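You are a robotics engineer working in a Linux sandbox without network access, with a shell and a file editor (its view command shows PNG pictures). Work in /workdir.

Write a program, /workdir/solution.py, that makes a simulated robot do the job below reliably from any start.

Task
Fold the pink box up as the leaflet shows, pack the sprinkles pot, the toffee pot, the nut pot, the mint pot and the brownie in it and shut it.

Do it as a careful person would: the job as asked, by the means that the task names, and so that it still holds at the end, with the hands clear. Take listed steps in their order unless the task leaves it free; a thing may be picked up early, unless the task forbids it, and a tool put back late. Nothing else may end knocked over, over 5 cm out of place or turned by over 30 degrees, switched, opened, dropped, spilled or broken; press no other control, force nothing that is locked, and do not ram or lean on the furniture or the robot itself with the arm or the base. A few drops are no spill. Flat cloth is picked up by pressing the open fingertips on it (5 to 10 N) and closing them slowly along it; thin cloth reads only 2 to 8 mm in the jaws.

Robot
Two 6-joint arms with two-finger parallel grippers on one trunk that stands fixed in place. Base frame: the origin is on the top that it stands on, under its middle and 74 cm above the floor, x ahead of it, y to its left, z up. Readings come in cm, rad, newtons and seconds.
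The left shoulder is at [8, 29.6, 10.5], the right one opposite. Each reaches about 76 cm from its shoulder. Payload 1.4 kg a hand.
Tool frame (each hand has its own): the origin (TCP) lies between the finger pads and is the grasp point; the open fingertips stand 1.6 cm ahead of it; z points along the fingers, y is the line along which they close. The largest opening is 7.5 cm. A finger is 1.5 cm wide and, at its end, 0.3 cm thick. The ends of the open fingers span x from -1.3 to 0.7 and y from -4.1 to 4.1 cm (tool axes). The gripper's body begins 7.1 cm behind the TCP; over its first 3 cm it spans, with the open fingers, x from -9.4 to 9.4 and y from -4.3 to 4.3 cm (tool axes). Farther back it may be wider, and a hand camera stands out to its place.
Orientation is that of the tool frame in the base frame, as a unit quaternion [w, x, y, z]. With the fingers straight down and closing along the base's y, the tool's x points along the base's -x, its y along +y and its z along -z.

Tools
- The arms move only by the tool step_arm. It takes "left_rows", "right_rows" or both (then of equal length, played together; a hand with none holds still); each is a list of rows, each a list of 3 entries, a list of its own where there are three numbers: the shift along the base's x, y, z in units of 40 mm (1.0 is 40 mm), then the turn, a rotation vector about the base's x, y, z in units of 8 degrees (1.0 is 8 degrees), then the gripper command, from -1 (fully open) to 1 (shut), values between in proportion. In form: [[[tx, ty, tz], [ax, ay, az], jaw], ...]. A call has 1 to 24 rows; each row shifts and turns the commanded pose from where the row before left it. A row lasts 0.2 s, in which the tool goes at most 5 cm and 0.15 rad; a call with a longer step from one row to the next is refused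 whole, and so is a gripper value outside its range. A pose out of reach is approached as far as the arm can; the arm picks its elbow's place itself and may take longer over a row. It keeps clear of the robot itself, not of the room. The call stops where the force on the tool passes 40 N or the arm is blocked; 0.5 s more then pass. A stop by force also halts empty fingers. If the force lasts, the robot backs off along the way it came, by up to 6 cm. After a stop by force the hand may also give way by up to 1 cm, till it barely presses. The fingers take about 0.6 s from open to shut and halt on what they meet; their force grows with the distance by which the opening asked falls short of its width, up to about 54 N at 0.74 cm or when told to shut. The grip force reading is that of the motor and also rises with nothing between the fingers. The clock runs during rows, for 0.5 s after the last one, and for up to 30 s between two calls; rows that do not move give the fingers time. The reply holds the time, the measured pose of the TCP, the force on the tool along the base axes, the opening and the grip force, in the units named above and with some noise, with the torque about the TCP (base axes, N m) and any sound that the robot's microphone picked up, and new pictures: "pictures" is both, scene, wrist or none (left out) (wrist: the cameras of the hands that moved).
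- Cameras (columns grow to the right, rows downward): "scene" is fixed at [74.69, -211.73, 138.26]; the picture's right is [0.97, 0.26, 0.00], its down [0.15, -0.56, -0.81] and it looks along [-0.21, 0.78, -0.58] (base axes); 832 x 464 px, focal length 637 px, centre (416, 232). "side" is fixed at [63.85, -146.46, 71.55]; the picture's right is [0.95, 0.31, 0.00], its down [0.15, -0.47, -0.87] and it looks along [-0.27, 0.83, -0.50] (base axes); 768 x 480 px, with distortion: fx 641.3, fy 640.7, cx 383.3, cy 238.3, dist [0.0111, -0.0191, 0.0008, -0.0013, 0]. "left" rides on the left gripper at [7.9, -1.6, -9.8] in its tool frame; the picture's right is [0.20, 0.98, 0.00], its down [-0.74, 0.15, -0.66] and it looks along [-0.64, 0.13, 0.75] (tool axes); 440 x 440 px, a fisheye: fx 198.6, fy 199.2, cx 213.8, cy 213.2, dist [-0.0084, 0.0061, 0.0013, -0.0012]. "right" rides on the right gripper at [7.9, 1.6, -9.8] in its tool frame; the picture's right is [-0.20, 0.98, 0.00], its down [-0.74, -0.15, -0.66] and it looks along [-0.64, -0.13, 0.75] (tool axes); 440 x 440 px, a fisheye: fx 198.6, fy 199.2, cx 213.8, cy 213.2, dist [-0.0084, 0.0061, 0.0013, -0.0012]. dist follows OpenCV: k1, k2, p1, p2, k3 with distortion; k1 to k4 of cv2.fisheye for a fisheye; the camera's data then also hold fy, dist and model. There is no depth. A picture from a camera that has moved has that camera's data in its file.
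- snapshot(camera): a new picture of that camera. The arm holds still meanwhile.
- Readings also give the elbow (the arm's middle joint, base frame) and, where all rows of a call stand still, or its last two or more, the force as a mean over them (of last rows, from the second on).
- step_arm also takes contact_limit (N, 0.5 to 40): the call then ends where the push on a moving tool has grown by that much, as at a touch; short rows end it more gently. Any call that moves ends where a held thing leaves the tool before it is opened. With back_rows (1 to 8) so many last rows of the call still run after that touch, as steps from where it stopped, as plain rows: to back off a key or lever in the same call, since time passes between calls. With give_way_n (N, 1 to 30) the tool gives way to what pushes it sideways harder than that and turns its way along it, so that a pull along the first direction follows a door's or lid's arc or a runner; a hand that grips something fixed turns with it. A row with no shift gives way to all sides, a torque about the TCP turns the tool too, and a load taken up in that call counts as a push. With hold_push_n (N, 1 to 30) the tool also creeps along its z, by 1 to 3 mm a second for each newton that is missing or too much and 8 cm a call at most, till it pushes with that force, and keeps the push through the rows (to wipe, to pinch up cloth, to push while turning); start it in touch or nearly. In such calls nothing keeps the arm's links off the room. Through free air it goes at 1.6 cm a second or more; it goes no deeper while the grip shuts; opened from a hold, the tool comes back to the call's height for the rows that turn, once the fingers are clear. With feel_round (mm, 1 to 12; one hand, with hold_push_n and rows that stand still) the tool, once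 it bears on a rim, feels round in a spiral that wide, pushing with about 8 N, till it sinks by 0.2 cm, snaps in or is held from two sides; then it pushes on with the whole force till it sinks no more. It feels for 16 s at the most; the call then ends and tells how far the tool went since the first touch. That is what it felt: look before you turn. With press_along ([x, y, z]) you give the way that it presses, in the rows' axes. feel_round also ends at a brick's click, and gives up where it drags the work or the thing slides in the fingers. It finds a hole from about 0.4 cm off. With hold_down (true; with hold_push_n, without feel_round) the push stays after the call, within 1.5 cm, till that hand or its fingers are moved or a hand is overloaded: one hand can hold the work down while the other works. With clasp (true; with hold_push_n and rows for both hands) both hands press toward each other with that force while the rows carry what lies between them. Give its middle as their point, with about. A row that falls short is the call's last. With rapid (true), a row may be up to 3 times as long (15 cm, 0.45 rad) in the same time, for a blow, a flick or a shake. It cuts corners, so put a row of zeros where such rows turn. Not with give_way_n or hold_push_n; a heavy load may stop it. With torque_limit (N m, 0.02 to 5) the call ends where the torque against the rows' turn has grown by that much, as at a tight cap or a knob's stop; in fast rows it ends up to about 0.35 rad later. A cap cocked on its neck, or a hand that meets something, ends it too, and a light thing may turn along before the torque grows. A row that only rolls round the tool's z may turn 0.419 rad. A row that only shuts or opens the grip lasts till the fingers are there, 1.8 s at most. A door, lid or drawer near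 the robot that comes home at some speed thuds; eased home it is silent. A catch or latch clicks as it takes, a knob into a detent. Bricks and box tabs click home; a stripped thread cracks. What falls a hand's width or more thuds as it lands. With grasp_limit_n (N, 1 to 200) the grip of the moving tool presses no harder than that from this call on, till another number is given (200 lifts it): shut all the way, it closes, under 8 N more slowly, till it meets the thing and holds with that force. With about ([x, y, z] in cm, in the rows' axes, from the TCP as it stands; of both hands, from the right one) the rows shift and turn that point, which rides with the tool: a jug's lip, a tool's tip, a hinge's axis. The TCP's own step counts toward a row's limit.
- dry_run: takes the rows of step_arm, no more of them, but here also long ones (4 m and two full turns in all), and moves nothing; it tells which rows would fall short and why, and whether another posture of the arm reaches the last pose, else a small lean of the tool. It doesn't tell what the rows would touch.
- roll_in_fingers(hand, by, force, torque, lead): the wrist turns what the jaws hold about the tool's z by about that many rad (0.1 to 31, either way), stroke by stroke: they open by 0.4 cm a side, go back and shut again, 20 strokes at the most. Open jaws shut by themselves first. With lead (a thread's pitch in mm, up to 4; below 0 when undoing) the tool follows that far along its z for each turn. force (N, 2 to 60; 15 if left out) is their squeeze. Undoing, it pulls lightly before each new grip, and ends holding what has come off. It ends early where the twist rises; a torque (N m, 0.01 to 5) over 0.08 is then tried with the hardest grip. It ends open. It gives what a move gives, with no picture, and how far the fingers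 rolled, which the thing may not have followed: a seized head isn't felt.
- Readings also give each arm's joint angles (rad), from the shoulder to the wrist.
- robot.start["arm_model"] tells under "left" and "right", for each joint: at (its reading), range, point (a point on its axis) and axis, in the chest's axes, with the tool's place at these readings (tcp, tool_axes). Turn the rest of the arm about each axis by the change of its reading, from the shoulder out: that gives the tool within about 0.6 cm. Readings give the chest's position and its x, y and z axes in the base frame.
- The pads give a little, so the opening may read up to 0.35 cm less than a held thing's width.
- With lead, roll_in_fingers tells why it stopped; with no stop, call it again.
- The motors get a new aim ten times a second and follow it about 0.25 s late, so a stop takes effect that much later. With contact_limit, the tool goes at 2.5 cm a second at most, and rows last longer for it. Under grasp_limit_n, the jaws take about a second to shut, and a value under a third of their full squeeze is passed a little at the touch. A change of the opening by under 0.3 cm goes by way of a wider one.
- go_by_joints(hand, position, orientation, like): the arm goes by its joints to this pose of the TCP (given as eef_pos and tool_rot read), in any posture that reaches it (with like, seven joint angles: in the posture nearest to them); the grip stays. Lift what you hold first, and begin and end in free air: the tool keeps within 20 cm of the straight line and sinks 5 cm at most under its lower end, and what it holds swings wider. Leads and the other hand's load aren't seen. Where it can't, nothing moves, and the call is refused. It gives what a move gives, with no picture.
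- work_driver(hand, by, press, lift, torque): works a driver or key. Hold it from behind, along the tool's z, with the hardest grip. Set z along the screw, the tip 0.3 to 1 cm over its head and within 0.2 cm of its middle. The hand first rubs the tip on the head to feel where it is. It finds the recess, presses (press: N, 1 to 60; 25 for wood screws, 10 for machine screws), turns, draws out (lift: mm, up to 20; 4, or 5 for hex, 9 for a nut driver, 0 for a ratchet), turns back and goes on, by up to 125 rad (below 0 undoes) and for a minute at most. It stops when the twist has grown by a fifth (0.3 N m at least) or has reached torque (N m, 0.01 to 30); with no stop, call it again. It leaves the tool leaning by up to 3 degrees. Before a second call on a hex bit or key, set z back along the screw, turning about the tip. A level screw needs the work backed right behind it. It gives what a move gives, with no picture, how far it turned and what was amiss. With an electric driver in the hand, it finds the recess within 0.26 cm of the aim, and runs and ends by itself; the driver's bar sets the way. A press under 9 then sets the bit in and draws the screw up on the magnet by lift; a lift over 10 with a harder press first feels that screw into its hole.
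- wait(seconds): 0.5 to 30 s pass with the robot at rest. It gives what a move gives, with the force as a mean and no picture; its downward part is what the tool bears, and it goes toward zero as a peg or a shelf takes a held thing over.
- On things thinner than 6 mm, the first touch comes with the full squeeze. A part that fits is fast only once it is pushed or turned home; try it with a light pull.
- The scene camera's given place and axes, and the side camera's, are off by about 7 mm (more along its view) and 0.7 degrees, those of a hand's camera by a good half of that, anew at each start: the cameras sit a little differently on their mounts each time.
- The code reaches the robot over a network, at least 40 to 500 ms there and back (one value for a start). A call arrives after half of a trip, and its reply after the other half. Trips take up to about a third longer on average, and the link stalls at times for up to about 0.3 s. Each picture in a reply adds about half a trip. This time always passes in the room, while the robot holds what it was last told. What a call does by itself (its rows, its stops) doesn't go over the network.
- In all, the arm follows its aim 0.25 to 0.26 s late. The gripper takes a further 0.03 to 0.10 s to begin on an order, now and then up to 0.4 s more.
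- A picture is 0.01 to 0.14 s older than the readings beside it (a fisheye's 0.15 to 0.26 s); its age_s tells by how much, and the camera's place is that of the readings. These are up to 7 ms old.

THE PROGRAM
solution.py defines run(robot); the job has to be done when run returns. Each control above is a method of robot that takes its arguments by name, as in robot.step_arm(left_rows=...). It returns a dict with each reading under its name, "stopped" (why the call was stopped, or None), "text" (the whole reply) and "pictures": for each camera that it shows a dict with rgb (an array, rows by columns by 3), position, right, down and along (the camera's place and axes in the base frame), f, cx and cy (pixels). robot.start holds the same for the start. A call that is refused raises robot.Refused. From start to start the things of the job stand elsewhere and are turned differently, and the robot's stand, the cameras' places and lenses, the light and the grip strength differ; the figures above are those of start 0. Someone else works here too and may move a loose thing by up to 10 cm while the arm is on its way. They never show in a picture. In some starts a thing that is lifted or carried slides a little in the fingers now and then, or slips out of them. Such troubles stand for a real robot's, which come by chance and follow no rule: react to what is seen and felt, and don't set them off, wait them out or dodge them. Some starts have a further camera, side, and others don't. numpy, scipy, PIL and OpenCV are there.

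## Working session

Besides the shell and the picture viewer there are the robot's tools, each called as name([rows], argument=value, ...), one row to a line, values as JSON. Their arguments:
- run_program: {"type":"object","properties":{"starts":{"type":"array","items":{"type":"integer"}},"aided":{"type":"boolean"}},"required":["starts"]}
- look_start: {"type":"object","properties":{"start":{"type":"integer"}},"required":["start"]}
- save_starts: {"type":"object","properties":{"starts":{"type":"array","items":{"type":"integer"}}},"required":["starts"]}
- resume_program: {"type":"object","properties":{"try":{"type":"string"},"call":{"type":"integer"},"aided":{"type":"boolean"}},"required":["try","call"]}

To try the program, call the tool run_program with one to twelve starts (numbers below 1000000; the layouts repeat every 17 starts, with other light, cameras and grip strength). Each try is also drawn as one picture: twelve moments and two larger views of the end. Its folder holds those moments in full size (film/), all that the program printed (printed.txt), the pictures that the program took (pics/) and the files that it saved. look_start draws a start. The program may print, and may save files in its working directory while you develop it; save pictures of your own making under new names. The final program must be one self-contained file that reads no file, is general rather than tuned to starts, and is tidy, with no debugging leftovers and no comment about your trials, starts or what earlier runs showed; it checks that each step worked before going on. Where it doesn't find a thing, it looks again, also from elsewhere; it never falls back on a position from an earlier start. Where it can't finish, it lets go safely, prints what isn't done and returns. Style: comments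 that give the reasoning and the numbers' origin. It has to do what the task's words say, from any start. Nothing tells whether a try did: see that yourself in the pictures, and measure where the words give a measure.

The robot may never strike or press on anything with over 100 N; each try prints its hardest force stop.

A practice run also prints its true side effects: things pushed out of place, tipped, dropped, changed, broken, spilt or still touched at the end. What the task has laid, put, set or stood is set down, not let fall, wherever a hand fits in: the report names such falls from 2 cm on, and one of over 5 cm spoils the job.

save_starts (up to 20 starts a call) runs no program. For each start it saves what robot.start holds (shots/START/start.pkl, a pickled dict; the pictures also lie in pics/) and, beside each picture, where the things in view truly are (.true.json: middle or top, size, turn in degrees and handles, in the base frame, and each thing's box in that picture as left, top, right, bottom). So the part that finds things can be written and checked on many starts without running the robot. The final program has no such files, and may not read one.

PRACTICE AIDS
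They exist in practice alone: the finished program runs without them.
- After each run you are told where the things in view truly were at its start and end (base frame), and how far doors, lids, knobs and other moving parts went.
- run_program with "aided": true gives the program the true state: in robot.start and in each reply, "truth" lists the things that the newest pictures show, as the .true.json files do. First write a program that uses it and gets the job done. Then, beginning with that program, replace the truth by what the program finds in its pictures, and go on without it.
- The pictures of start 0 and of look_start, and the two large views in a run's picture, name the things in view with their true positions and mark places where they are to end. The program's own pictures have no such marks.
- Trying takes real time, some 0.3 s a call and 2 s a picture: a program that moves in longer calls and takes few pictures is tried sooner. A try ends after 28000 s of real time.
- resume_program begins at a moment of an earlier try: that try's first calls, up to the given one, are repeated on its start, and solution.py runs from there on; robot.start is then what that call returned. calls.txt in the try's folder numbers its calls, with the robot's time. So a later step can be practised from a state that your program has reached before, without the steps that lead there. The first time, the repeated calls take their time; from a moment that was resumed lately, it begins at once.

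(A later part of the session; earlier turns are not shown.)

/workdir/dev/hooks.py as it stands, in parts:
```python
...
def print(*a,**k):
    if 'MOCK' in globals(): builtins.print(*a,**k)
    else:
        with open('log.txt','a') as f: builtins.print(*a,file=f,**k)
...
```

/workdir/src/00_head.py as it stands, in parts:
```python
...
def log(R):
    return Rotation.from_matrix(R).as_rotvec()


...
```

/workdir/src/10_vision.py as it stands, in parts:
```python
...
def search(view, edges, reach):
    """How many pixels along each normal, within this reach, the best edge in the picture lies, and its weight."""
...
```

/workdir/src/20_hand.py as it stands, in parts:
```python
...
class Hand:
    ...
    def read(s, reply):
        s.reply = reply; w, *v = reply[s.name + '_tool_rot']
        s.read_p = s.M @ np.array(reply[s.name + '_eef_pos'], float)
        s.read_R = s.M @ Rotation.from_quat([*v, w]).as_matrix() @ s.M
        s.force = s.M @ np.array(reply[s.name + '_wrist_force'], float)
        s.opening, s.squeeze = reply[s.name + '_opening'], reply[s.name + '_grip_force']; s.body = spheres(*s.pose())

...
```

```bash
cd /workdir && cat > dev/rolltab.py <<'E'
import glob,re,sys
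for d in sorted(sum([glob.glob(f'runs/{a}_start*') for a in sys.argv[1:]],[])):
    try: L=open(d+'/log.txt').read().split('\n')
    except: continue
    try: i=next(k for k,l in enumerate(L) if 'saved roll' in l)
    except StopIteration: continue
    out=[]; lastF=''
    rows=[]
    for l in L[i:]:
        if 'saved tray' in l or 'ABORT' in l: out.append('OK' if 'tray' in l else 'ABORT'); break
        m=re.search(r'F\[(.*?)\]',l)
        if m and 'roll_front' in l or m and 'bend_to' in l or m and 'step' in l: lastF=[int(float(x)) for x in m.group(1).split()]
        if 'peek' in l:
            g=lambda n:(re.search(n+r'=(-?\d+)',l) or [0,'-'])[1]
            rows.append((g('sideL'),g('earFL'),g('earFR'),g('top'),g('inner'),lastF))
    print(d[5:],out,'sideL0',rows[0][0],'ear0',rows[0][1],rows[0][2],'peak',max(int(r[1]) for r in rows if r[1]!='-'),' | ',' '.join(f"{r[0]}/{r[1]}/{r[3]}+{r[4]}{r[5]}".replace(' ','') for r in rows if r[3]!='-' and int(r[3])>58 )[:260])
E
python3 dev/rolltab.py 074 075 076 077
```

```text
074_start36 ['ABORT'] sideL0 75 ear0 97 97 peak 97  |  
074_start43 ['ABORT'] sideL0 75 ear0 93 93 peak 113  |  81/110/64+14[0,-3,5] 85/113/66+25[1,-2,7] 87/101/64+38[2,-4,7] 88/99/65+50[0,-2,9] 88/98/66+50[-1,2,0] 87/94/68+50[0,-4,4] 87/94/69+59[0,-3,5] 88/92/76+64[0,1,4] 88/90/70+110[-1,2,3]
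076_start34 ['OK'] sideL0 75 ear0 96 96 peak 114  |  82/112/64+17[0,-5,6] 87/114/66+29[-1,-4,11] 87/105/64+35[-1,-4,8] 89/102/65+47[-2,-2,10] 89/102/66+47[0,0,0] 88/98/68+48[1,-2,5] 87/94/71+56[0,0,6] 88/90/79+60[0,1,4] 88/90/69+111[0,1,-1] 88/90/70+110[-4,-1,18] 88/90/75+105[-1,-4,20] 89/90/80+100[0,-5,20] 89/9
076_start37 ['OK'] sideL0 76 ear0 95 95 peak 112  |  82/110/64+15[0,-4,7] 86/112/66+28[-1,-4,10] 86/102/64+36[-1,-5,7] 88/100/65+48[0,-1,8] 88/100/65+48[-3,2,0] 88/98/66+51[0,-2,5] 87/94/69+59[0,0,5] 88/92/76+65[1,0,4] 88/90/71+109[0,1,0] 88/90/71+109[1,0,18] 89/90/75+105[-2,-5,20] 89/90/80+101[2,-3,19] 89/90/79
076_start38 ['OK'] sideL0 76 ear0 94 94 peak 112  |  81/110/64+14[0,-4,6] 86/112/66+27[0,-2,9] 87/101/64+37[1,-3,7] 88/100/65+48[0,0,7] 88/100/65+48[0,1,1] 88/98/67+50[0,-2,5] 87/94/69+57[0,1,6] 88/90/78+64[0,1,2] 88/90/69+111[2,-1,0] 88/90/69+111[-2,0,20] 88/90/75+106[0,-3,20] 89/90/79+101[-2,-5,20] 89/90/79+10
076_start40 ['OK'] sideL0 74 ear0 93 93 peak 116  |  82/114/64+20[0,-2,9] 88/116/66+32[0,0,12] 87/104/64+37[-1,-2,8] 89/101/65+49[0,-1,8] 89/100/66+49[0,0,0] 88/97/68+49[0,-2,4] 87/94/70+58[1,-1,4] 88/92/79+62[0,0,4] 88/90/69+111[0,-1,-1] 88/90/69+111[0,1,20] 88/90/74+106[-1,-2,18] 89/90/78+102[4,-5,19] 89/90/76
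076_start41 ['OK'] sideL0 76 ear0 96 96 peak 112  |  82/110/64+16[0,-5,6] 86/112/66+28[-1,-3,10] 87/103/63+37[0,-3,7] 89/101/64+47[0,-1,9] 89/101/65+47[-1,1,2] 89/100/66+49[0,-3,4] 88/94/73+54[0,0,4] 88/91/81+60[0,1,4] 88/90/72+108[-1,1,2] 88/90/72+108[-1,1,17] 89/90/79+101[0,-3,17] 89/90/81+100[-2,-6,18] 89/90/
076_start42 ['OK'] sideL0 74 ear0 94 94 peak 116  |  80/113/64+14[-1,-4,6] 86/116/66+27[-3,-2,10] 87/104/64+36[-2,-3,7] 89/101/65+48[-1,-2,7] 89/101/66+49[-2,3,0] 88/99/66+48[-1,-2,4] 87/94/68+58[0,0,4] 88/92/76+66[0,0,4] 88/90/71+109[0,0,2] 88/90/72+108[1,0,20] 89/90/76+104[1,-3,19] 89/90/80+100[-3,-6,16] 89/90
076_start43 ['OK'] sideL0 75 ear0 94 93 peak 114  |  80/111/63+13[0,-5,5] 85/114/66+24[-1,-6,8] 87/102/64+38[-2,-4,8] 89/100/65+49[1,-3,7] 88/99/65+49[-1,1,0] 88/98/66+49[0,-1,5] 87/94/69+57[0,0,5] 88/90/80+63[0,0,4] 88/90/69+111[-2,2,2] 88/90/70+110[-1,1,19] 88/90/75+105[-2,-4,18] 89/90/80+100[1,-4,18] 89/90/79
076_start44 ['OK'] sideL0 74 ear0 95 94 peak 116  |  81/112/64+15[-1,-4,5] 86/116/66+26[-1,-4,8] 86/105/63+34[-1,-3,8] 89/103/65+46[-1,-2,8] 90/103/65+46[-2,3,-1] 90/101/69+45[0,-3,5] 87/93/73+53[-2,1,3] 88/91/80+58[1,3,4] 88/90/69+111[0,0,-1] 88/90/70+110[0,0,20] 88/90/75+105[1,-5,20] 89/90/81+100[2,-6,19] 89/9
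076_start45 ['OK'] sideL0 75 ear0 94 93 peak 113  |  82/111/64+18[1,-4,6] 87/113/65+30[0,-4,10] 86/102/63+36[-1,-3,6] 88/101/64+47[0,-1,8] 88/100/65+46[0,0,1] 88/98/68+47[-1,-2,4] 87/94/72+55[-1,1,4] 88/89/82+57[0,2,3] 88/90/71+109[0,0,1] 88/90/71+109[4,1,13] 88/90/74+106[0,-5,19] 89/90/78+102[-2,-8,18] 89/90/76
076_start46 ['OK'] sideL0 76 ear0 96 96 peak 113  |  81/110/64+14[-1,-5,5] 86/113/66+27[-1,-3,8] 87/104/64+38[0,-4,9] 89/102/65+47[0,-2,8] 89/101/66+47[0,1,2] 89/100/67+48[0,-1,5] 88/94/73+54[-1,0,6] 89/91/84+59[1,1,3] 88/90/72+109[1,-1,1] 88/90/72+108[-1,0,20] 89/90/77+103[0,-4,20] 89/90/81+100[0,-6,19] 89/90/8
076_start47 ['OK'] sideL0 74 ear0 96 95 peak 116  |  81/113/64+16[0,-3,8] 88/116/66+31[-1,-3,12] 87/105/64+36[0,-4,8] 90/102/65+49[-1,-3,9] 90/102/66+49[0,0,1] 88/97/67+50[0,-3,3] 87/94/69+59[2,0,5] 88/91/77+64[0,1,3] 88/90/69+111[-1,0,-1] 88/90/69+111[-1,1,17] 88/90/74+106[2,-3,21] 89/90/80+101[-2,-7,19] 89/90/
077_start48 ['ABORT'] sideL0 70 ear0 94 91 peak 125  |  77/118/63+13[-1,-4,6] 83/125/66+22[-1,-3,8] 87/115/65+30[-3,-5,12] 92/114/66+41[-2,-3,14] 92/112/66+42[-2,3,0] 92/111/60+51[-4,-3,18] 87/93/63+76[-1,0,0]
077_start49 ['OK'] sideL0 76 ear0 94 94 peak 111  |  81/109/64+14[1,-3,5] 86/111/66+27[2,-4,8] 86/102/63+35[0,-4,8] 88/100/64+48[0,-2,9] 89/100/66+48[0,-1,1] 88/97/69+46[1,-3,4] 87/94/71+54[0,-1,5] 88/92/82+59[2,0,4] 88/90/73+108[1,-1,0] 88/90/73+108[-2,0,18] 89/90/78+102[1,-3,21] 89/90/82+99[2,-5,20] 89/90/81+1
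077_start50 ['ABORT'] sideL0 70 ear0 94 93 peak 128  |  76/120/63+13[1,-4,7] 83/128/65+23[0,-3,10] 87/117/65+31[-1,-3,14] 92/117/65+40[-2,-2,21] 92/115/63+44[0,0,1]
077_start51 ['OK'] sideL0 75 ear0 95 95 peak 114  |  80/111/63+14[-1,-4,5] 86/114/66+27[-1,-4,9] 86/103/62+35[-1,-4,8] 88/102/64+45[0,-2,8] 89/101/65+45[-1,0,2] 89/99/71+45[0,-3,4] 88/94/79+48[1,1,4] 89/91/89+51[1,-2,3] 88/90/72+108[1,-2,0] 88/90/72+108[0,0,19] 89/90/78+102[-1,-4,21] 89/90/81+99[-1,-4,19] 89/90/
077_start54 ['OK'] sideL0 75 ear0 95 95 peak 113  |  81/111/64+15[2,-3,7] 86/113/66+27[0,-4,10] 86/102/63+37[-1,-4,7] 88/100/64+48[2,-2,8] 88/100/65+47[-2,3,-1] 89/99/66+50[-1,-3,5] 87/94/70+58[-1,0,5] 88/90/80+63[1,0,4] 88/90/72+109[0,0,-2] 88/90/72+108[0,-2,13] 89/90/77+104[1,-5,14] 89/90/81+100[5,-10,11] 89/9
077_start55 ['OK'] sideL0 76 ear0 95 95 peak 111  |  82/109/64+15[0,-4,7] 86/111/66+27[0,-2,8] 86/103/63+35[-1,-4,6] 88/101/64+45[-1,-2,7] 88/101/65+45[-3,4,0] 88/96/67+50[-1,0,2] 87/94/70+56[1,1,5] 89/91/85+67[1,0,2] 88/90/71+109[-1,1,1] 88/90/72+108[-4,2,18] 89/90/78+103[1,-3,20] 89/90/81+100[2,-4,21] 89/90/80
077_start57 ['OK'] sideL0 74 ear0 94 95 peak 116  |  82/113/64+18[0,-4,7] 87/116/66+30[-1,-2,12] 86/104/63+34[-1,-3,8] 89/102/65+46[-1,-1,8] 89/102/66+46[0,-1,1] 89/99/67+49[1,-1,3] 87/94/69+57[0,1,4] 88/91/76+64[0,2,5] 88/90/71+109[0,-3,1] 88/90/71+109[-1,2,17] 89/90/76+104[-2,-3,18] 89/90/81+100[0,-5,20] 89/90
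077_start58 ['OK'] sideL0 76 ear0 96 96 peak 113  |  81/110/63+14[0,-3,6] 86/113/66+27[-1,-3,9] 87/103/64+37[-1,-4,8] 89/100/65+49[1,-2,9] 88/100/65+48[-1,-1,2] 88/98/66+50[1,-2,4] 87/94/70+58[0,1,5] 88/91/77+64[0,1,4] 88/90/72+108[-1,0,1] 88/90/72+108[0,1,17] 89/90/78+103[0,-3,21] 89/90/81+99[-1,-7,19] 89/90/80
077_start61 ['OK'] sideL0 74 ear0 94 92 peak 116  |  81/114/65+16[0,-4,7] 86/116/66+27[-1,-2,12] 87/106/64+33[1,-3,8] 90/104/66+44[1,-1,8] 90/104/66+45[-2,3,0] 90/102/70+44[0,-1,4] 88/94/79+46[0,0,5] 90/91/92+49[1,-1,4] 88/90/72+109[1,-2,0] 88/90/72+108[1,0,19] 89/90/76+104[0,-4,16] 89/90/81+100[0,-6,18] 89/90/8
077_start64 ['OK'] sideL0 75 ear0 94 94 peak 115  |  80/112/63+14[2,-5,6] 85/115/66+26[0,-4,7] 87/104/64+37[-1,-4,8] 89/102/65+48[-1,-2,8] 89/101/66+48[-3,4,-1] 89/99/67+48[1,-2,4] 87/94/70+56[0,0,5] 88/89/82+60[0,1,3] 88/90/72+108[-1,3,0] 88/90/72+108[-3,1,16] 89/90/77+103[-1,-3,20] 89/90/81+100[-1,-6,21] 89/90
```

```bash
cd /workdir && awk '/saved roll/{f=1} f{print} /saved tray|ABORT/{if(f)exit}' runs/077_start48/log.txt | cut -c1-200 | sed -n 1,200p | grep -v tips | sed -n 14,75p
```

```text
#279r roll:1712       t=589 box[ -2.24 -12.89  13.07] err[-0.25  0.14  0.07] r[-0.1 -0.2  1.3] F[-0.  3. -2.] o=7.5/7.50 g=0.1  
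#280    fit r 82/98+70/163 A=1.4 box[ 24.  -24.3] 45.2 sideR=66~6.2 | T: BOX[23.0,-24.7,0.2] 45 tilt0 earBL=93 earBR=88 earFL=94 earFR=92 front=16 sideR=75
#281r square_side:1265 t=594 box[-12.94  -5.31   9.53] err[0. 0. 0.] r[0. 0. 0.] F[-0. -0.  1.] o=0.0/0.00 g=40.1  ["right hand out of reach, approached as far as the arm can: row 11 (row 11: the arm 
#282r square_side:1265 t=595 box[-13.12  -5.91  11.92] err[-0.17 -0.59 -0.1 ] r[-1.4  0.1 -0.4] F[ 0.  1. -2.] o=0.0/0.00 g=40.2  
#283r anchor:581      t=595 box[-13.01  -5.49  11.98] err[-0.07 -0.16 -0.04] r[-0.3 -0.2 -0.2] F[ 0. -0. -2.] o=0.0/0.00 g=40.0  
#284r square_side:1265 t=597 box[-12.95  -5.19   7.73] err[-0.11  0.32 -0.01] r[1.  0.4 0.4] F[ 1. -1.  2.] o=0.0/0.00 g=40.2  
#285r square_side:1266 t=600 box[-9.44 -5.44  4.91] err[-0.85  0.13 -0.39] r[ 0.1  2.9 -0.1] F[-6.  1.  1.] o=0.0/0.00 g=40.5  
#286r square_side:1267 t=603 box[-11.62  -5.74   5.08] err[-0.07 -0.22  0.04] r[-0.3  0.6 -0.5] F[ 0. -1.  0.] o=0.0/0.00 g=40.3  
#287    peek BOX[23.0,-24.7,0.2] 45 tilt0 earBL=93 earBR=88 earFL=94 earFR=91 front=16 sideL=70 sideR=75
#288r square_side:1268 t=604 box[-11.59  -6.28  10.19] err[ 0.04 -0.52  0.09] r[-1.2  0.2  0.4] F[ 0.  1. -1.] o=0.0/0.00 g=40.1  
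   !! margin 0.01 row 38 of 42 roll_front:1323 [-0.43  0.44  1.34  1.52  1.03 -1.25] [0.04 0.04 0.03 0.02 0.01 0.06 0.11 0.15] [ 38.26 -39.32  11.75]
#290r roll_front:1323 t=614 box[ -0.33 -21.22   3.89] err[-0.    0.22  0.36] r[ 0.5  0.1 -0. ] F[-1.  0.  0.] o=0.0/0.00 g=39.8  
#291r step:1315       t=615 box[ -0.48 -20.14   2.91] err[-0.16  0.03  0.05] r[0.3 0.  0.4] F[ 1. -4.  0.] o=0.0/0.00 g=39.7  
      follow [-0.01 -0.02  0.  ] -0.1
#292r step:1315       t=616 box[ -0.1  -19.6    5.36] err[ 0.07 -0.69 -0.23] r[-1.2 -0.4  0.8] F[-0. -5.  1.] o=0.0/0.00 g=39.8  
      follow [-0.01 -0.02  0.  ] -0.1
#293r step:1315       t=617 box[ -0.1  -18.24   7.35] err[ 0.3  -1.68 -0.61] r[-4.2 -1.1  1.4] F[-1. -5.  2.] o=0.0/0.00 g=40.0  
      follow [-0.01 -0.02  0.  ] -0.1
#294r step:1315       t=618 box[ -0.47 -16.77   8.68] err[ 0.16 -0.99 -0.37] r[-2.4 -0.9  0.7] F[ 1. -4.  2.] o=4.1/4.10 g=0.0  
      follow [-0.01 -0.02  0.  ] -0.1
#295r step:1315       t=619 box[ -0.34 -14.65   9.72] err[ 0.14 -0.53 -0.21] r[-1.3 -0.7  0.8] F[ 1. -3.  0.] o=4.1/4.10 g=0.1  
      follow [-0.01 -0.02  0.  ] -0.1
#296    peek BOX[23.0,-24.7,0.3] 45 tilt1 earBL=93 earBR=88 earFL=94 earFR=91 front=69 inner=6 sideR=76 top=7
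#297l stand:1283      t=621 box[-8.17  3.81  3.51] err[ 0.35 -2.33  2.4 ] r[-6.6 -1.2 -0.1] F[-4.  5. 24.] o=0.23/0.00 g=51.9  
      follow [-0.14 -0.25  0.  ] 0.5
#298    peek BOX[23.0,-24.8,0.2] 45 tilt0 earBL=93 earBR=88 earFL=94 earFR=91 front=70 inner=6 sideR=92 top=6
#299r step:1315       t=622 box[ -0.33 -13.29  10.04] err[ 0.1  -0.45 -0.22] r[-1.1 -0.1  1.1] F[-0. -4. -1.] o=4.1/4.10 g=0.0  
      follow [-0.12 -0.25  0.  ] 0.5
#300r step:1315       t=623 box[ -0.34 -11.91  10.45] err[ 0.09 -0.39 -0.11] r[-0.8 -0.3  1.1] F[ 1. -3.  2.] o=4.12/4.10 g=0.0  
      follow [-0.11 -0.24  0.  ] 0.5
      bend 1
#301    peek BOX[23.0,-24.8,0.2] 45 tilt0 earBL=93 earBR=88 earFL=94 earFR=91 front=86 inner=5 sideR=92 top=6
#302r step:1315       t=624 box[ -0.32 -10.67  10.63] err[ 0.09 -0.46  0.02] r[-1.1 -0.6  1.1] F[-0. -4.  2.] o=4.1/4.10 g=0.1  
      follow [-0.11 -0.23  0.  ] 0.5
      bend 18
#303    peek BOX[23.0,-24.8,0.2] 45 tilt0 earBL=93 earBR=88 earFL=94 earFR=91 front=91 inner=7 sideR=92 top=8
#304r step:1315       t=625 box[-0.32 -9.76 10.49] err[ 0.09 -0.73  0.11] r[-1.7 -0.3  1.4] F[-1. -4.  4.] o=4.07/4.10 g=0.1  
      follow [-0.1  -0.24  0.  ] 0.6
      bend 30
#305    peek BOX[23.0,-24.8,0.2] 45 tilt0 earBR=88 earFL=95 earFR=91 front=91 inner=13 sideL=70 sideR=92 top=15
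#306r step:1315       t=626 box[-0.35 -8.83 10.07] err[ 0.06 -0.81  0.05] r[-2.3 -0.3  1.2] F[-1. -3.  4.] o=4.07/4.10 g=0.0  
      follow [-0.1  -0.24  0.  ] 0.6
      bend 44
#307    peek BOX[23.0,-24.8,0.2] 45 tilt0 earBR=88 earFL=99 earFR=91 front=91 inner=13 sideL=70 sideR=92 top=28
#308r step:1315       t=627 box[-0.29 -8.58  9.56] err[ 0.09 -0.81  0.08] r[-1.8 -0.5  1. ] F[-1. -4.  2.] o=5.17/5.20 g=0.0  
      follow [-0.09 -0.23  0.  ] 0.6
      bend 55
#309    peek BOX[23.0,-24.8,0.2] 45 tilt0 earBR=88 earFL=104 earFR=91 front=91 inner=13 sideL=71 sideR=92 top=41
#310r step:1315       t=628 box[-0.29 -8.02  8.96] err[ 0.13 -0.76  0.14] r[-1.8 -0.4  1. ] F[-0. -4.  3.] o=5.17/5.20 g=0.0  
      follow [-0.09 -0.23  0.  ] 0.6
      bend 65
#311    peek BOX[23.0,-24.8,0.2] 45 tilt0 earBR=88 earFL=110 earFR=91 front=91 inner=13 sideL=72 sideR=92 top=52
#312r step:1315       t=628 box[-0.27 -7.69  8.17] err[ 0.18 -0.71  0.17] r[-1.8 -0.1  1. ] F[-1. -4.  6.] o=5.17/5.20 g=0.1  
      follow [-0.1  -0.23  0.  ] 0.6
      bend 76
#313    peek BOX[23.0,-24.8,0.1] 45 tilt0 earBR=88 earFL=118 earFR=91 front=91 inner=13 sideL=77 sideR=92 top=63
#314r step:1315       t=629 box[-0.31 -7.55  7.37] err[ 0.2  -0.78  0.35] r[-2.1 -0.3  0.5] F[-1. -3.  8.] o=5.17/5.20 g=0.1  
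      follow [-0.1  -0.23  0.  ] 0.6
      bend 86
#315    peek BOX[23.0,-24.8,0.1] 45 tilt0 earBR=88 earFL=125 earFR=91 front=91 inner=22 sideL=83 sideR=92 top=66
#316r roll_front:1329 t=631 box[-0.39 -7.87  8.24] err[ 0.12 -0.46  0.01] r[-1.7  0.  -0.1] F[-0.  1. -0.] o=5.18/5.20 g=0.0  
#317r roll_front:1329 t=632 box[-0.35 -7.55  6.97] err[ 0.16 -0.79  0.44] r[-1.8 -0.6  0.4] F[-3. -4. 15.] o=5.15/5.20 g=0.0  
```

```bash
cd /workdir && for d in runs/076_start* runs/077_start*; do [ -f $d/log.txt ] || continue; echo -n "${d#runs/} "; awk '/saved roll/{f=1} f{print} /roll_front/{if(f)exit}' $d/log.txt | grep -E "square_side:12[0-9][0-9] |fit r|peek" | grep -v "out of reach" | awk '/fit r/{match($0,/box\[[^]]*\] [-0-9.]*/); b=substr($0,RSTART,RLENGTH); match($0,/BOX\[[^]]*\] [-0-9]*/); b=b" "substr($0,RSTART,RLENGTH)} /square_side/{n++; r[n]=$0} /peek/{match($0,/sideL=[0-9]*/); s=substr($0,RSTART,RLENGTH)} END{x=r[n-2]; sub(/.*box/,"",x); sub(/o=.*/,"",x); print s, x, b}'; done; for s in 48 50 51; do grep -B8 "saved roll" runs/077_start$s/log.txt | grep fit | tail -1 | cut -c1-220; done
```

```text
076_start34 sideL=75  box[ 23.9 -24.3] 43.5 BOX[24.5,-24.8,0.2] 43
076_start36   
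076_start37 sideL=76  box[ 24.3 -24.1] 44.6 BOX[23.5,-24.5,0.2] 44
076_start38 sideL=76  box[ 23.9 -24.6] 45.9 BOX[25.1,-24.6,0.2] 46
076_start40 sideL=74  box[ 23.7 -24.1] 43.7 BOX[24.6,-24.2,0.2] 44
076_start41 sideL=76  box[ 23.6 -25. ] 45.0 BOX[23.7,-25.2,0.2] 45
076_start42 sideL=74  box[ 23.7 -24.6] 44.3 BOX[23.4,-24.7,0.2] 45
076_start43 sideL=75  box[ 23.5 -25.1] 45.0 BOX[23.0,-24.8,0.2] 46
076_start44 sideL=74  box[ 23.9 -24.6] 44.3 BOX[25.1,-24.5,0.2] 45
076_start45 sideL=75  box[ 24.6 -24.4] 45.2 BOX[23.4,-25.0,0.2] 43
076_start46 sideL=76  box[ 23.8 -25. ] 45.1 BOX[23.8,-25.1,0.2] 45
076_start47 sideL=74  box[ 23.6 -24. ] 43.1 BOX[24.3,-24.2,0.2] 44
077_start48 sideL=70 [-9.44 -5.44  4.91] err[-0.85  0.13 -0.39] r[ 0.1  2.9 -0.1] F[-6.  1.  1.]  box[ 24.  -24.3] 45.2 BOX[23.0,-24.7,0.2] 45
077_start49 sideL=76 [-9.42 -5.36  4.87] err[-0.85  0.17 -0.43] r[ 0.4  2.7 -0.2] F[-6.  1.  2.]  box[ 23.6 -25.1] 44.9 BOX[23.4,-25.5,0.2] 44
077_start50 sideL=70 [-9.32 -5.21  4.62] err[-0.76  0.29 -0.65] r[ 0.2  2.1 -0.7] F[-5.  1. -0.]  box[ 23.5 -25.1] 45.5 BOX[24.4,-24.9,0.2] 46
077_start51 sideL=75 [-9.38 -5.14  4.81] err[-0.8   0.39 -0.47] r[0.5 3.7 0.2] F[-7.  2.  2.]  box[ 23.8 -24.6] 44.8 BOX[24.5,-25.1,0.2] 45
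077_start53   
077_start54 sideL=75 [-9.43 -5.37  5.27] err[-0.84  0.19 -0.03] r[ 0.1  3.2 -0. ] F[-5.  1.  3.]  box[ 23.8 -24.1] 44.9 BOX[23.1,-24.7,0.2] 44
077_start55 sideL=76 [-9.34 -5.23  5.06] err[-0.78  0.27 -0.21] r[ 0.7  1.4 -0.2] F[-1.  1.  0.]  box[ 23.7 -25.1] 45.9 BOX[25.0,-25.1,0.2] 46
077_start57 sideL=74 [-9.36 -5.28  4.97] err[-0.77  0.23 -0.3 ] r[0.6 3.2 0.1] F[-6.  1.  2.]  box[ 23.9 -24.4] 44.6 BOX[24.9,-24.6,0.2] 44
077_start58 sideL=76 [-9.4  -5.35  4.87] err[-0.82  0.19 -0.42] r[ 0.3  3.1 -0.2] F[-6.  2.  2.]  box[ 23.6 -24.6] 44.0 BOX[23.6,-24.8,0.2] 44
077_start61 sideL=74 [-9.47 -5.11  4.8 ] err[-0.85  0.42 -0.48] r[ 1.1  3.8 -0.5] F[-5.  1.  1.]  box[ 24.3 -23.7] 43.6 BOX[25.5,-23.6,0.2] 45
077_start64 sideL=75 [-9.39 -5.34  4.89] err[-0.8   0.18 -0.38] r[ 1.   1.8 -0.7] F[-4.  2.  1.]  box[ 23.5 -24.7] 43.5 BOX[24.5,-25.3,0.2] 42
#265    fit r 96/115+125/175 145/196+159/272 A=1.5 box[ 23.8 -24.4] 45.3 sideL=64~0.7 sideR=76~0.7 | T: BOX[22.8,-24.6,0.2] 46 tilt0 earBL=93 earBR=88 earFL=94 earFR=92 front=16 sideL=65 sideR=74
#320    fit r 95/121+122/198 168/200+176/293 A=1.6 box[ 23.3 -25.1] 45.4 sideL=56~0.7 sideR=70~0.7 | T: BOX[24.2,-24.9,0.2] 46 tilt0 earBL=94 earBR=87 earFL=94 earFR=93 front=18 sideL=56 sideR=68
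#332    fit r 91/113+114/189 174/203+193/285 A=1.6 box[ 23.7 -24.5] 45.0 sideL=60~0.5 sideR=69~0.6 | T: BOX[24.4,-24.9,0.2] 45 tilt0 earBL=95 earBR=89 earFL=95 earFR=95 front=18 sideL=59 sideR=67
```

```bash
cd /workdir && for d in runs/076_start* runs/077_start*; do [ -f $d/log.txt ] || continue; echo -n "${d#runs/} "; awk '/saved parked/{f=1} f{print} /roll_front/{if(f)exit}' $d/log.txt | grep -E "fit |peek|fold_side|saved" | python3 -c "
import sys,re
o=[];last=None
for l in sys.stdin:
    if 'saved' in l: o.append('|'+l.split()[2]); continue
    if 'fold_side' in l:
        if not o or o[-1]!='F': o.append('F')
        continue
    t=l.split('T:')[-1]; g=lambda n:(re.search(n+r'=(-?\d+)',t) or [0,'-'])[1]
    s=g('sideL')+'/'+g('sideR')
    if s!=last and s!='-/-': o.append(s); last=s
print(' '.join(o))"; done; awk '/saved parked/{f=1} f{print} /saved sides/{if(f)exit}' runs/077_start48/log.txt | grep -E "fold_side|plan" | cut -c1-170 | tail -18;  awk '/saved parked/{f=1} f{print} /saved sides/{if(f)exit}' runs/077_start49/log.txt | grep -E "fold_side|plan" | cut -c1-170 | tail -18
```

```text
076_start34 |parked -/26 26/25 F 75/25 F 74/76 |sides 75/75 75/- 63/- 63/75 -/66 63/66 45/- -/66 -/50 59/- |ears 59/60 59/70 |roll -/72 75/72
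076_start36 
076_start37 |parked 26/- 25/26 F 75/25 F 75/76 |sides 75/75 75/- 65/- 65/75 -/67 65/67 50/- -/67 -/49 59/- |ears 59/60 69/71 71/72 |roll -/70 76/70
076_start38 |parked -/26 25/25 F 75/25 F 75/75 |sides 75/74 75/- 62/- 62/74 -/65 62/65 42/- -/65 -/45 59/- |ears 59/59 59/71 |roll -/73 76/73
076_start40 |parked -/26 26/25 F 74/25 F 74/74 |sides 74/- 64/- 64/74 -/60 64/60 44/- -/60 -/42 58/- |ears 60/58 60/63 |roll 60/66 74/65
076_start41 |parked -/26 26/25 F 76/25 F 75/76 |sides 76/76 76/- 66/- 66/76 -/65 66/65 51/- -/65 -/45 59/- |ears 59/60 60/68 |roll 60/69 76/69
076_start42 |parked -/26 -/25 26/25 F 74/25 F 73/74 |sides 74/74 74/- 63/- 63/74 -/65 63/64 42/- 58/- -/46 58/- |ears 58/58 68/69 69/70 |roll -/71 74/71
076_start43 |parked 26/- 25/- 25/26 F 74/25 F -/25 74/25 F 74/75 |sides 74/- 61/- 61/75 -/67 61/67 40/- -/67 -/53 58/- |ears 58/59 65/71 |roll -/73 75/73
076_start44 |parked -/26 25/25 F 74/25 F 74/74 |sides 74/73 74/- 58/- 58/73 -/62 59/62 47/- -/62 -/58 |ears 58/58 58/70 |roll 58/71 74/71
076_start45 |parked -/26 25/25 F 75/25 F 74/75 |sides 74/- 62/- 62/75 -/65 62/65 40/- -/65 -/48 -/59 |ears 58/59 61/68 |roll -/70 75/70
076_start46 |parked 26/- 25/- 25/26 F 75/25 F 75/76 |sides 75/75 75/- 63/- 63/75 -/68 63/68 47/- -/68 -/51 59/- |ears 59/60 61/71 |roll -/70 76/70
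076_start47 |parked -/26 26/26 F 74/25 F 74/75 |sides 74/- 62/- 62/75 -/66 62/66 40/- -/66 -/52 58/- |ears 58/59 61/67 61/69 |roll -/71 74/71
077_start48 |parked -/26 26/25 F 74/25 F 73/74 |sides 73/- 55/- 57/74 -/65 57/65 28/- -/65 -/61 |ears 54/61 61/73 65/74 |roll -/75 70/75
077_start49 |parked -/26 -/25 26/25 F 75/25 F 75/75 |sides 75/74 75/- 62/- 62/74 -/66 62/66 42/- -/66 -/50 59/- |ears 59/59 65/67 |roll -/68 76/68
077_start50 |parked 26/- 25/- 25/26 F 75/25 F 74/75 |sides 74/- 57/- 58/75 -/65 58/64 27/- -/64 -/49 53/- |ears 56/59 56/68 |roll 56/70 70/70
077_start51 |parked -/26 26/25 F 75/25 F 74/76 |sides 75/76 75/- 63/- 63/76 -/66 63/66 49/- -/66 -/47 59/- |ears 59/60 59/67 |roll -/69 75/69
077_start53 
077_start54 |parked 25/- 25/26 F 75/25 F 74/75 |sides 75/74 75/- 62/- 62/74 -/67 62/67 40/- -/67 -/48 -/59 |ears 59/59 69/72 69/73 |roll -/72 75/72
077_start55 |parked -/26 27/26 F 76/25 F 75/76 |sides 76/76 76/- 64/- 64/76 -/66 64/66 40/- 59/66 -/51 59/- |ears 59/60 60/70 |roll 60/72 76/72
077_start57 |parked -/26 -/25 26/25 F 74/25 F 74/74 |sides 74/- 65/- 65/74 -/58 65/58 45/- 58/- -/40 58/- |ears 58/58 58/65 |roll 58/68 74/68
077_start58 |parked -/26 26/26 F 75/25 F 75/76 |sides 75/- 62/- 62/76 -/65 62/65 42/- -/65 -/47 59/- |ears 59/60 59/69 |roll -/71 76/71
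077_start61 |parked -/26 26/25 F 74/25 F 73/75 |sides 74/74 74/- 62/- 62/74 -/66 62/66 41/- -/66 -/64 -/63 |ears 57/63 58/68 |roll 58/69 74/69
077_start64 |parked -/26 -/25 25/25 F 74/25 F 74/74 |sides 74/- 62/- 62/74 -/65 62/65 44/- -/65 -/48 58/- |ears 58/58 58/69 |roll -/71 75/71
#152r fold_side:1142  t=294 box[15.17 -2.66  5.06] err[-0.31 -0.06  0.04] r[-1.3  0.2  0. ] F[-2.  2.  1.] o=4.01/4.00 g=0.0  
   !! other arm 3.0 row 0 of 1 right fold_side:1142
   !! margin 0.01 row 0 of 1 fold_side:1142 [0.23 0.63 1.5  1.52 2.26 0.87] [0.01] [ 35.02 -31.26   5.6 ]
#153r fold_side:1142  t=294 box[14.1  -2.38  4.7 ] err[-0.06 -0.07 -0.18] r[-0.8 -0.1 -0.3] F[ 1. -1.  0.] o=4.01/4.00 g=0.2  
   !! other arm 3.0 row 0 of 1 right fold_side:1142
   !! margin 0.0 row 0 of 1 fold_side:1142 [0.23 0.64 1.49 1.53 2.25 0.86] [0.] [ 35.   -31.18   5.79]
#154r fold_side:1142  t=295 box[14.25 -2.47  4.8 ] err[-0.12 -0.09 -0.12] r[-1.   0.3  0.1] F[-2.  1. -0.] o=4.01/4.00 g=0.1  
   !! other arm 3.0 row 0 of 1 right fold_side:1142
   !! margin 0.0 row 0 of 1 fold_side:1142 [0.23 0.64 1.49 1.53 2.24 0.86] [0.] [ 35.02 -31.11   5.73]
#155r fold_side:1142  t=296 box[14.19 -2.36  4.79] err[-0.23 -0.01 -0.09] r[-0.6  0.5  0.4] F[ 3. -1.  0.] o=4.01/4.00 g=0.2  
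   !! other arm 2.9 row 0 of 1 right fold_side:1142
   !! margin 0.0 row 0 of 1 fold_side:1142 [0.23 0.64 1.49 1.53 2.24 0.87] [0.] [ 35.14 -31.07   5.7 ]
#156r fold_side:1142  t=297 box[14.39 -2.52  4.85] err[-0.13 -0.09  0.01] r[-0.4  0.3  0.6] F[-3.  2. -0.] o=4.01/4.00 g=0.2  
#157r fold_side:1143  t=298 box[11.92 -2.47  3.08] err[-0.18  0.41 -0.05] r[ 0.6  0.2 -0.4] F[ 3. -2. -0.] o=4.01/4.00 g=0.0  
#158r fold_side:1144  t=300 box[11.73 -2.62  3.75] err[-0.48  0.15  0.2 ] r[0.3 1.3 0.4] F[-1.  1. -0.] o=0.25/0.00 g=36.4  
#160r fold_side:1145  t=308 box[ 9.68 -2.62  5.25] err[0.64 0.17 0.31] r[-0.2 -2.4  1.5] F[ 1.  2. 10.] o=0.24/0.00 g=35.7  
#161r fold_side:1146  t=308 box[ 9.22 -2.79  5.  ] err[0.17 0.02 0.05] r[-0.4 -0.5  0.9] F[-1.  1. -1.] o=3.03/3.00 g=0.0  
#162r fold_side:1147  t=310 box[ 9.42 -2.03  9.61] err[ 0.14 -0.51 -0.23] r[-0.9 -0.6  1. ] F[-0. -1. -2.] o=3.03/3.00 g=0.0  
#206r fold_side:1142  t=388 box[-13.77  -1.73   5.52] err[-0.07  0.36  0.22] r[-0.1 -0.3  0.3] F[-1. -0.  1.] o=4.0/4.00 g=0.1  
#207r fold_side:1142  t=389 box[-13.7   -2.12   5.15] err[-0.08  0.33  0.07] r[-0.2  0.   0.2] F[-2. -0.  0.] o=4.0/4.00 g=0.1  
#208r fold_side:1143  t=391 box[-11.64  -2.59   3.17] err[-0.06  0.64  0.15] r[1.  0.  0.5] F[-3.  0.  2.] o=4.0/4.00 g=0.0  
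#209r fold_side:1144  t=392 box[-11.54  -3.03   3.81] err[0.36 0.1  0.56] r[ 0.2 -1.4 -0.6] F[1. 2. 1.] o=0.28/0.00 g=42.7  
#211r fold_side:1145  t=401 box[-9.63 -2.85  5.24] err[-0.9   0.28  0.62] r[ 0.2  3.  -1.3] F[ 1.  4. 16.] o=0.21/0.00 g=33.2  
#212r fold_side:1146  t=402 box[-8.92 -2.93  4.86] err[-0.19  0.2   0.24] r[ 0.2  0.6 -0.6] F[-0.  1.  1.] o=3.02/3.00 g=0.7  
#213r fold_side:1147  t=403 box[-9.35 -2.15  9.54] err[-0.37 -0.49 -0.15] r[-1.   0.9 -0.4] F[ 1.  0. -2.] o=3.01/3.00 g=0.0  
plan fold_side:1137 0 0.13
#219r fold_side:1142  t=423 box[14.78 -1.97  5.87] err[ 0.11 -0.14  0.19] r[-1.  -0.2 -0. ] F[-1. -0.  0.] o=3.98/4.00 g=0.0  
#220r fold_side:1142  t=423 box[14.06 -1.89  5.19] err[0.07 0.21 0.18] r[-0.1  0.5 -0.1] F[ 1. -2.  0.] o=3.98/4.00 g=0.0  
#221r fold_side:1142  t=425 box[13.99 -2.17  4.8 ] err[ 0.08  0.13 -0.02] r[-0.2  0.6  0.2] F[-0.  2. -1.] o=3.98/4.00 g=0.1  
#222r fold_side:1142  t=426 box[14.03 -2.27  4.92] err[ 0.11 -0.04 -0.1 ] r[-0.3  0.4  0.5] F[ 2. -1. -0.] o=3.98/4.00 g=0.2  
#223r fold_side:1142  t=427 box[13.93 -2.2   5.07] err[ 0.05 -0.15 -0.04] r[-0.3  0.5  0.6] F[ 1.  0. -0.] o=3.98/4.00 g=0.0  
#224r fold_side:1143  t=428 box[11.83 -2.61  3.17] err[-0.    0.23  0.12] r[ 0.8  0.3 -0.5] F[ 3. -1. -1.] o=3.98/4.00 g=0.0  
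#225r fold_side:1144  t=430 box[11.57 -2.69  3.8 ] err[-0.29  0.04  0.23] r[0.4 1.  0.4] F[ 1. -0.  0.] o=0.23/0.00 g=55.0  
#227r fold_side:1145  t=438 box[ 9.32 -2.43  5.26] err[0.63 0.3  0.31] r[ 0.3 -2.7  1.3] F[2. 3. 4.] o=0.24/0.00 g=35.1  
#228r fold_side:1146  t=439 box[ 8.7  -2.64  5.06] err[0.   0.1  0.12] r[-0.1 -0.4  0.5] F[-0.  3. -0.] o=3.02/3.00 g=0.9  
#229r fold_side:1147  t=440 box[ 8.93 -2.01  9.77] err[ 0.14 -0.64 -0.13] r[-1.1 -0.7  0.7] F[ 0.  0. -1.] o=3.02/3.00 g=0.1  
```

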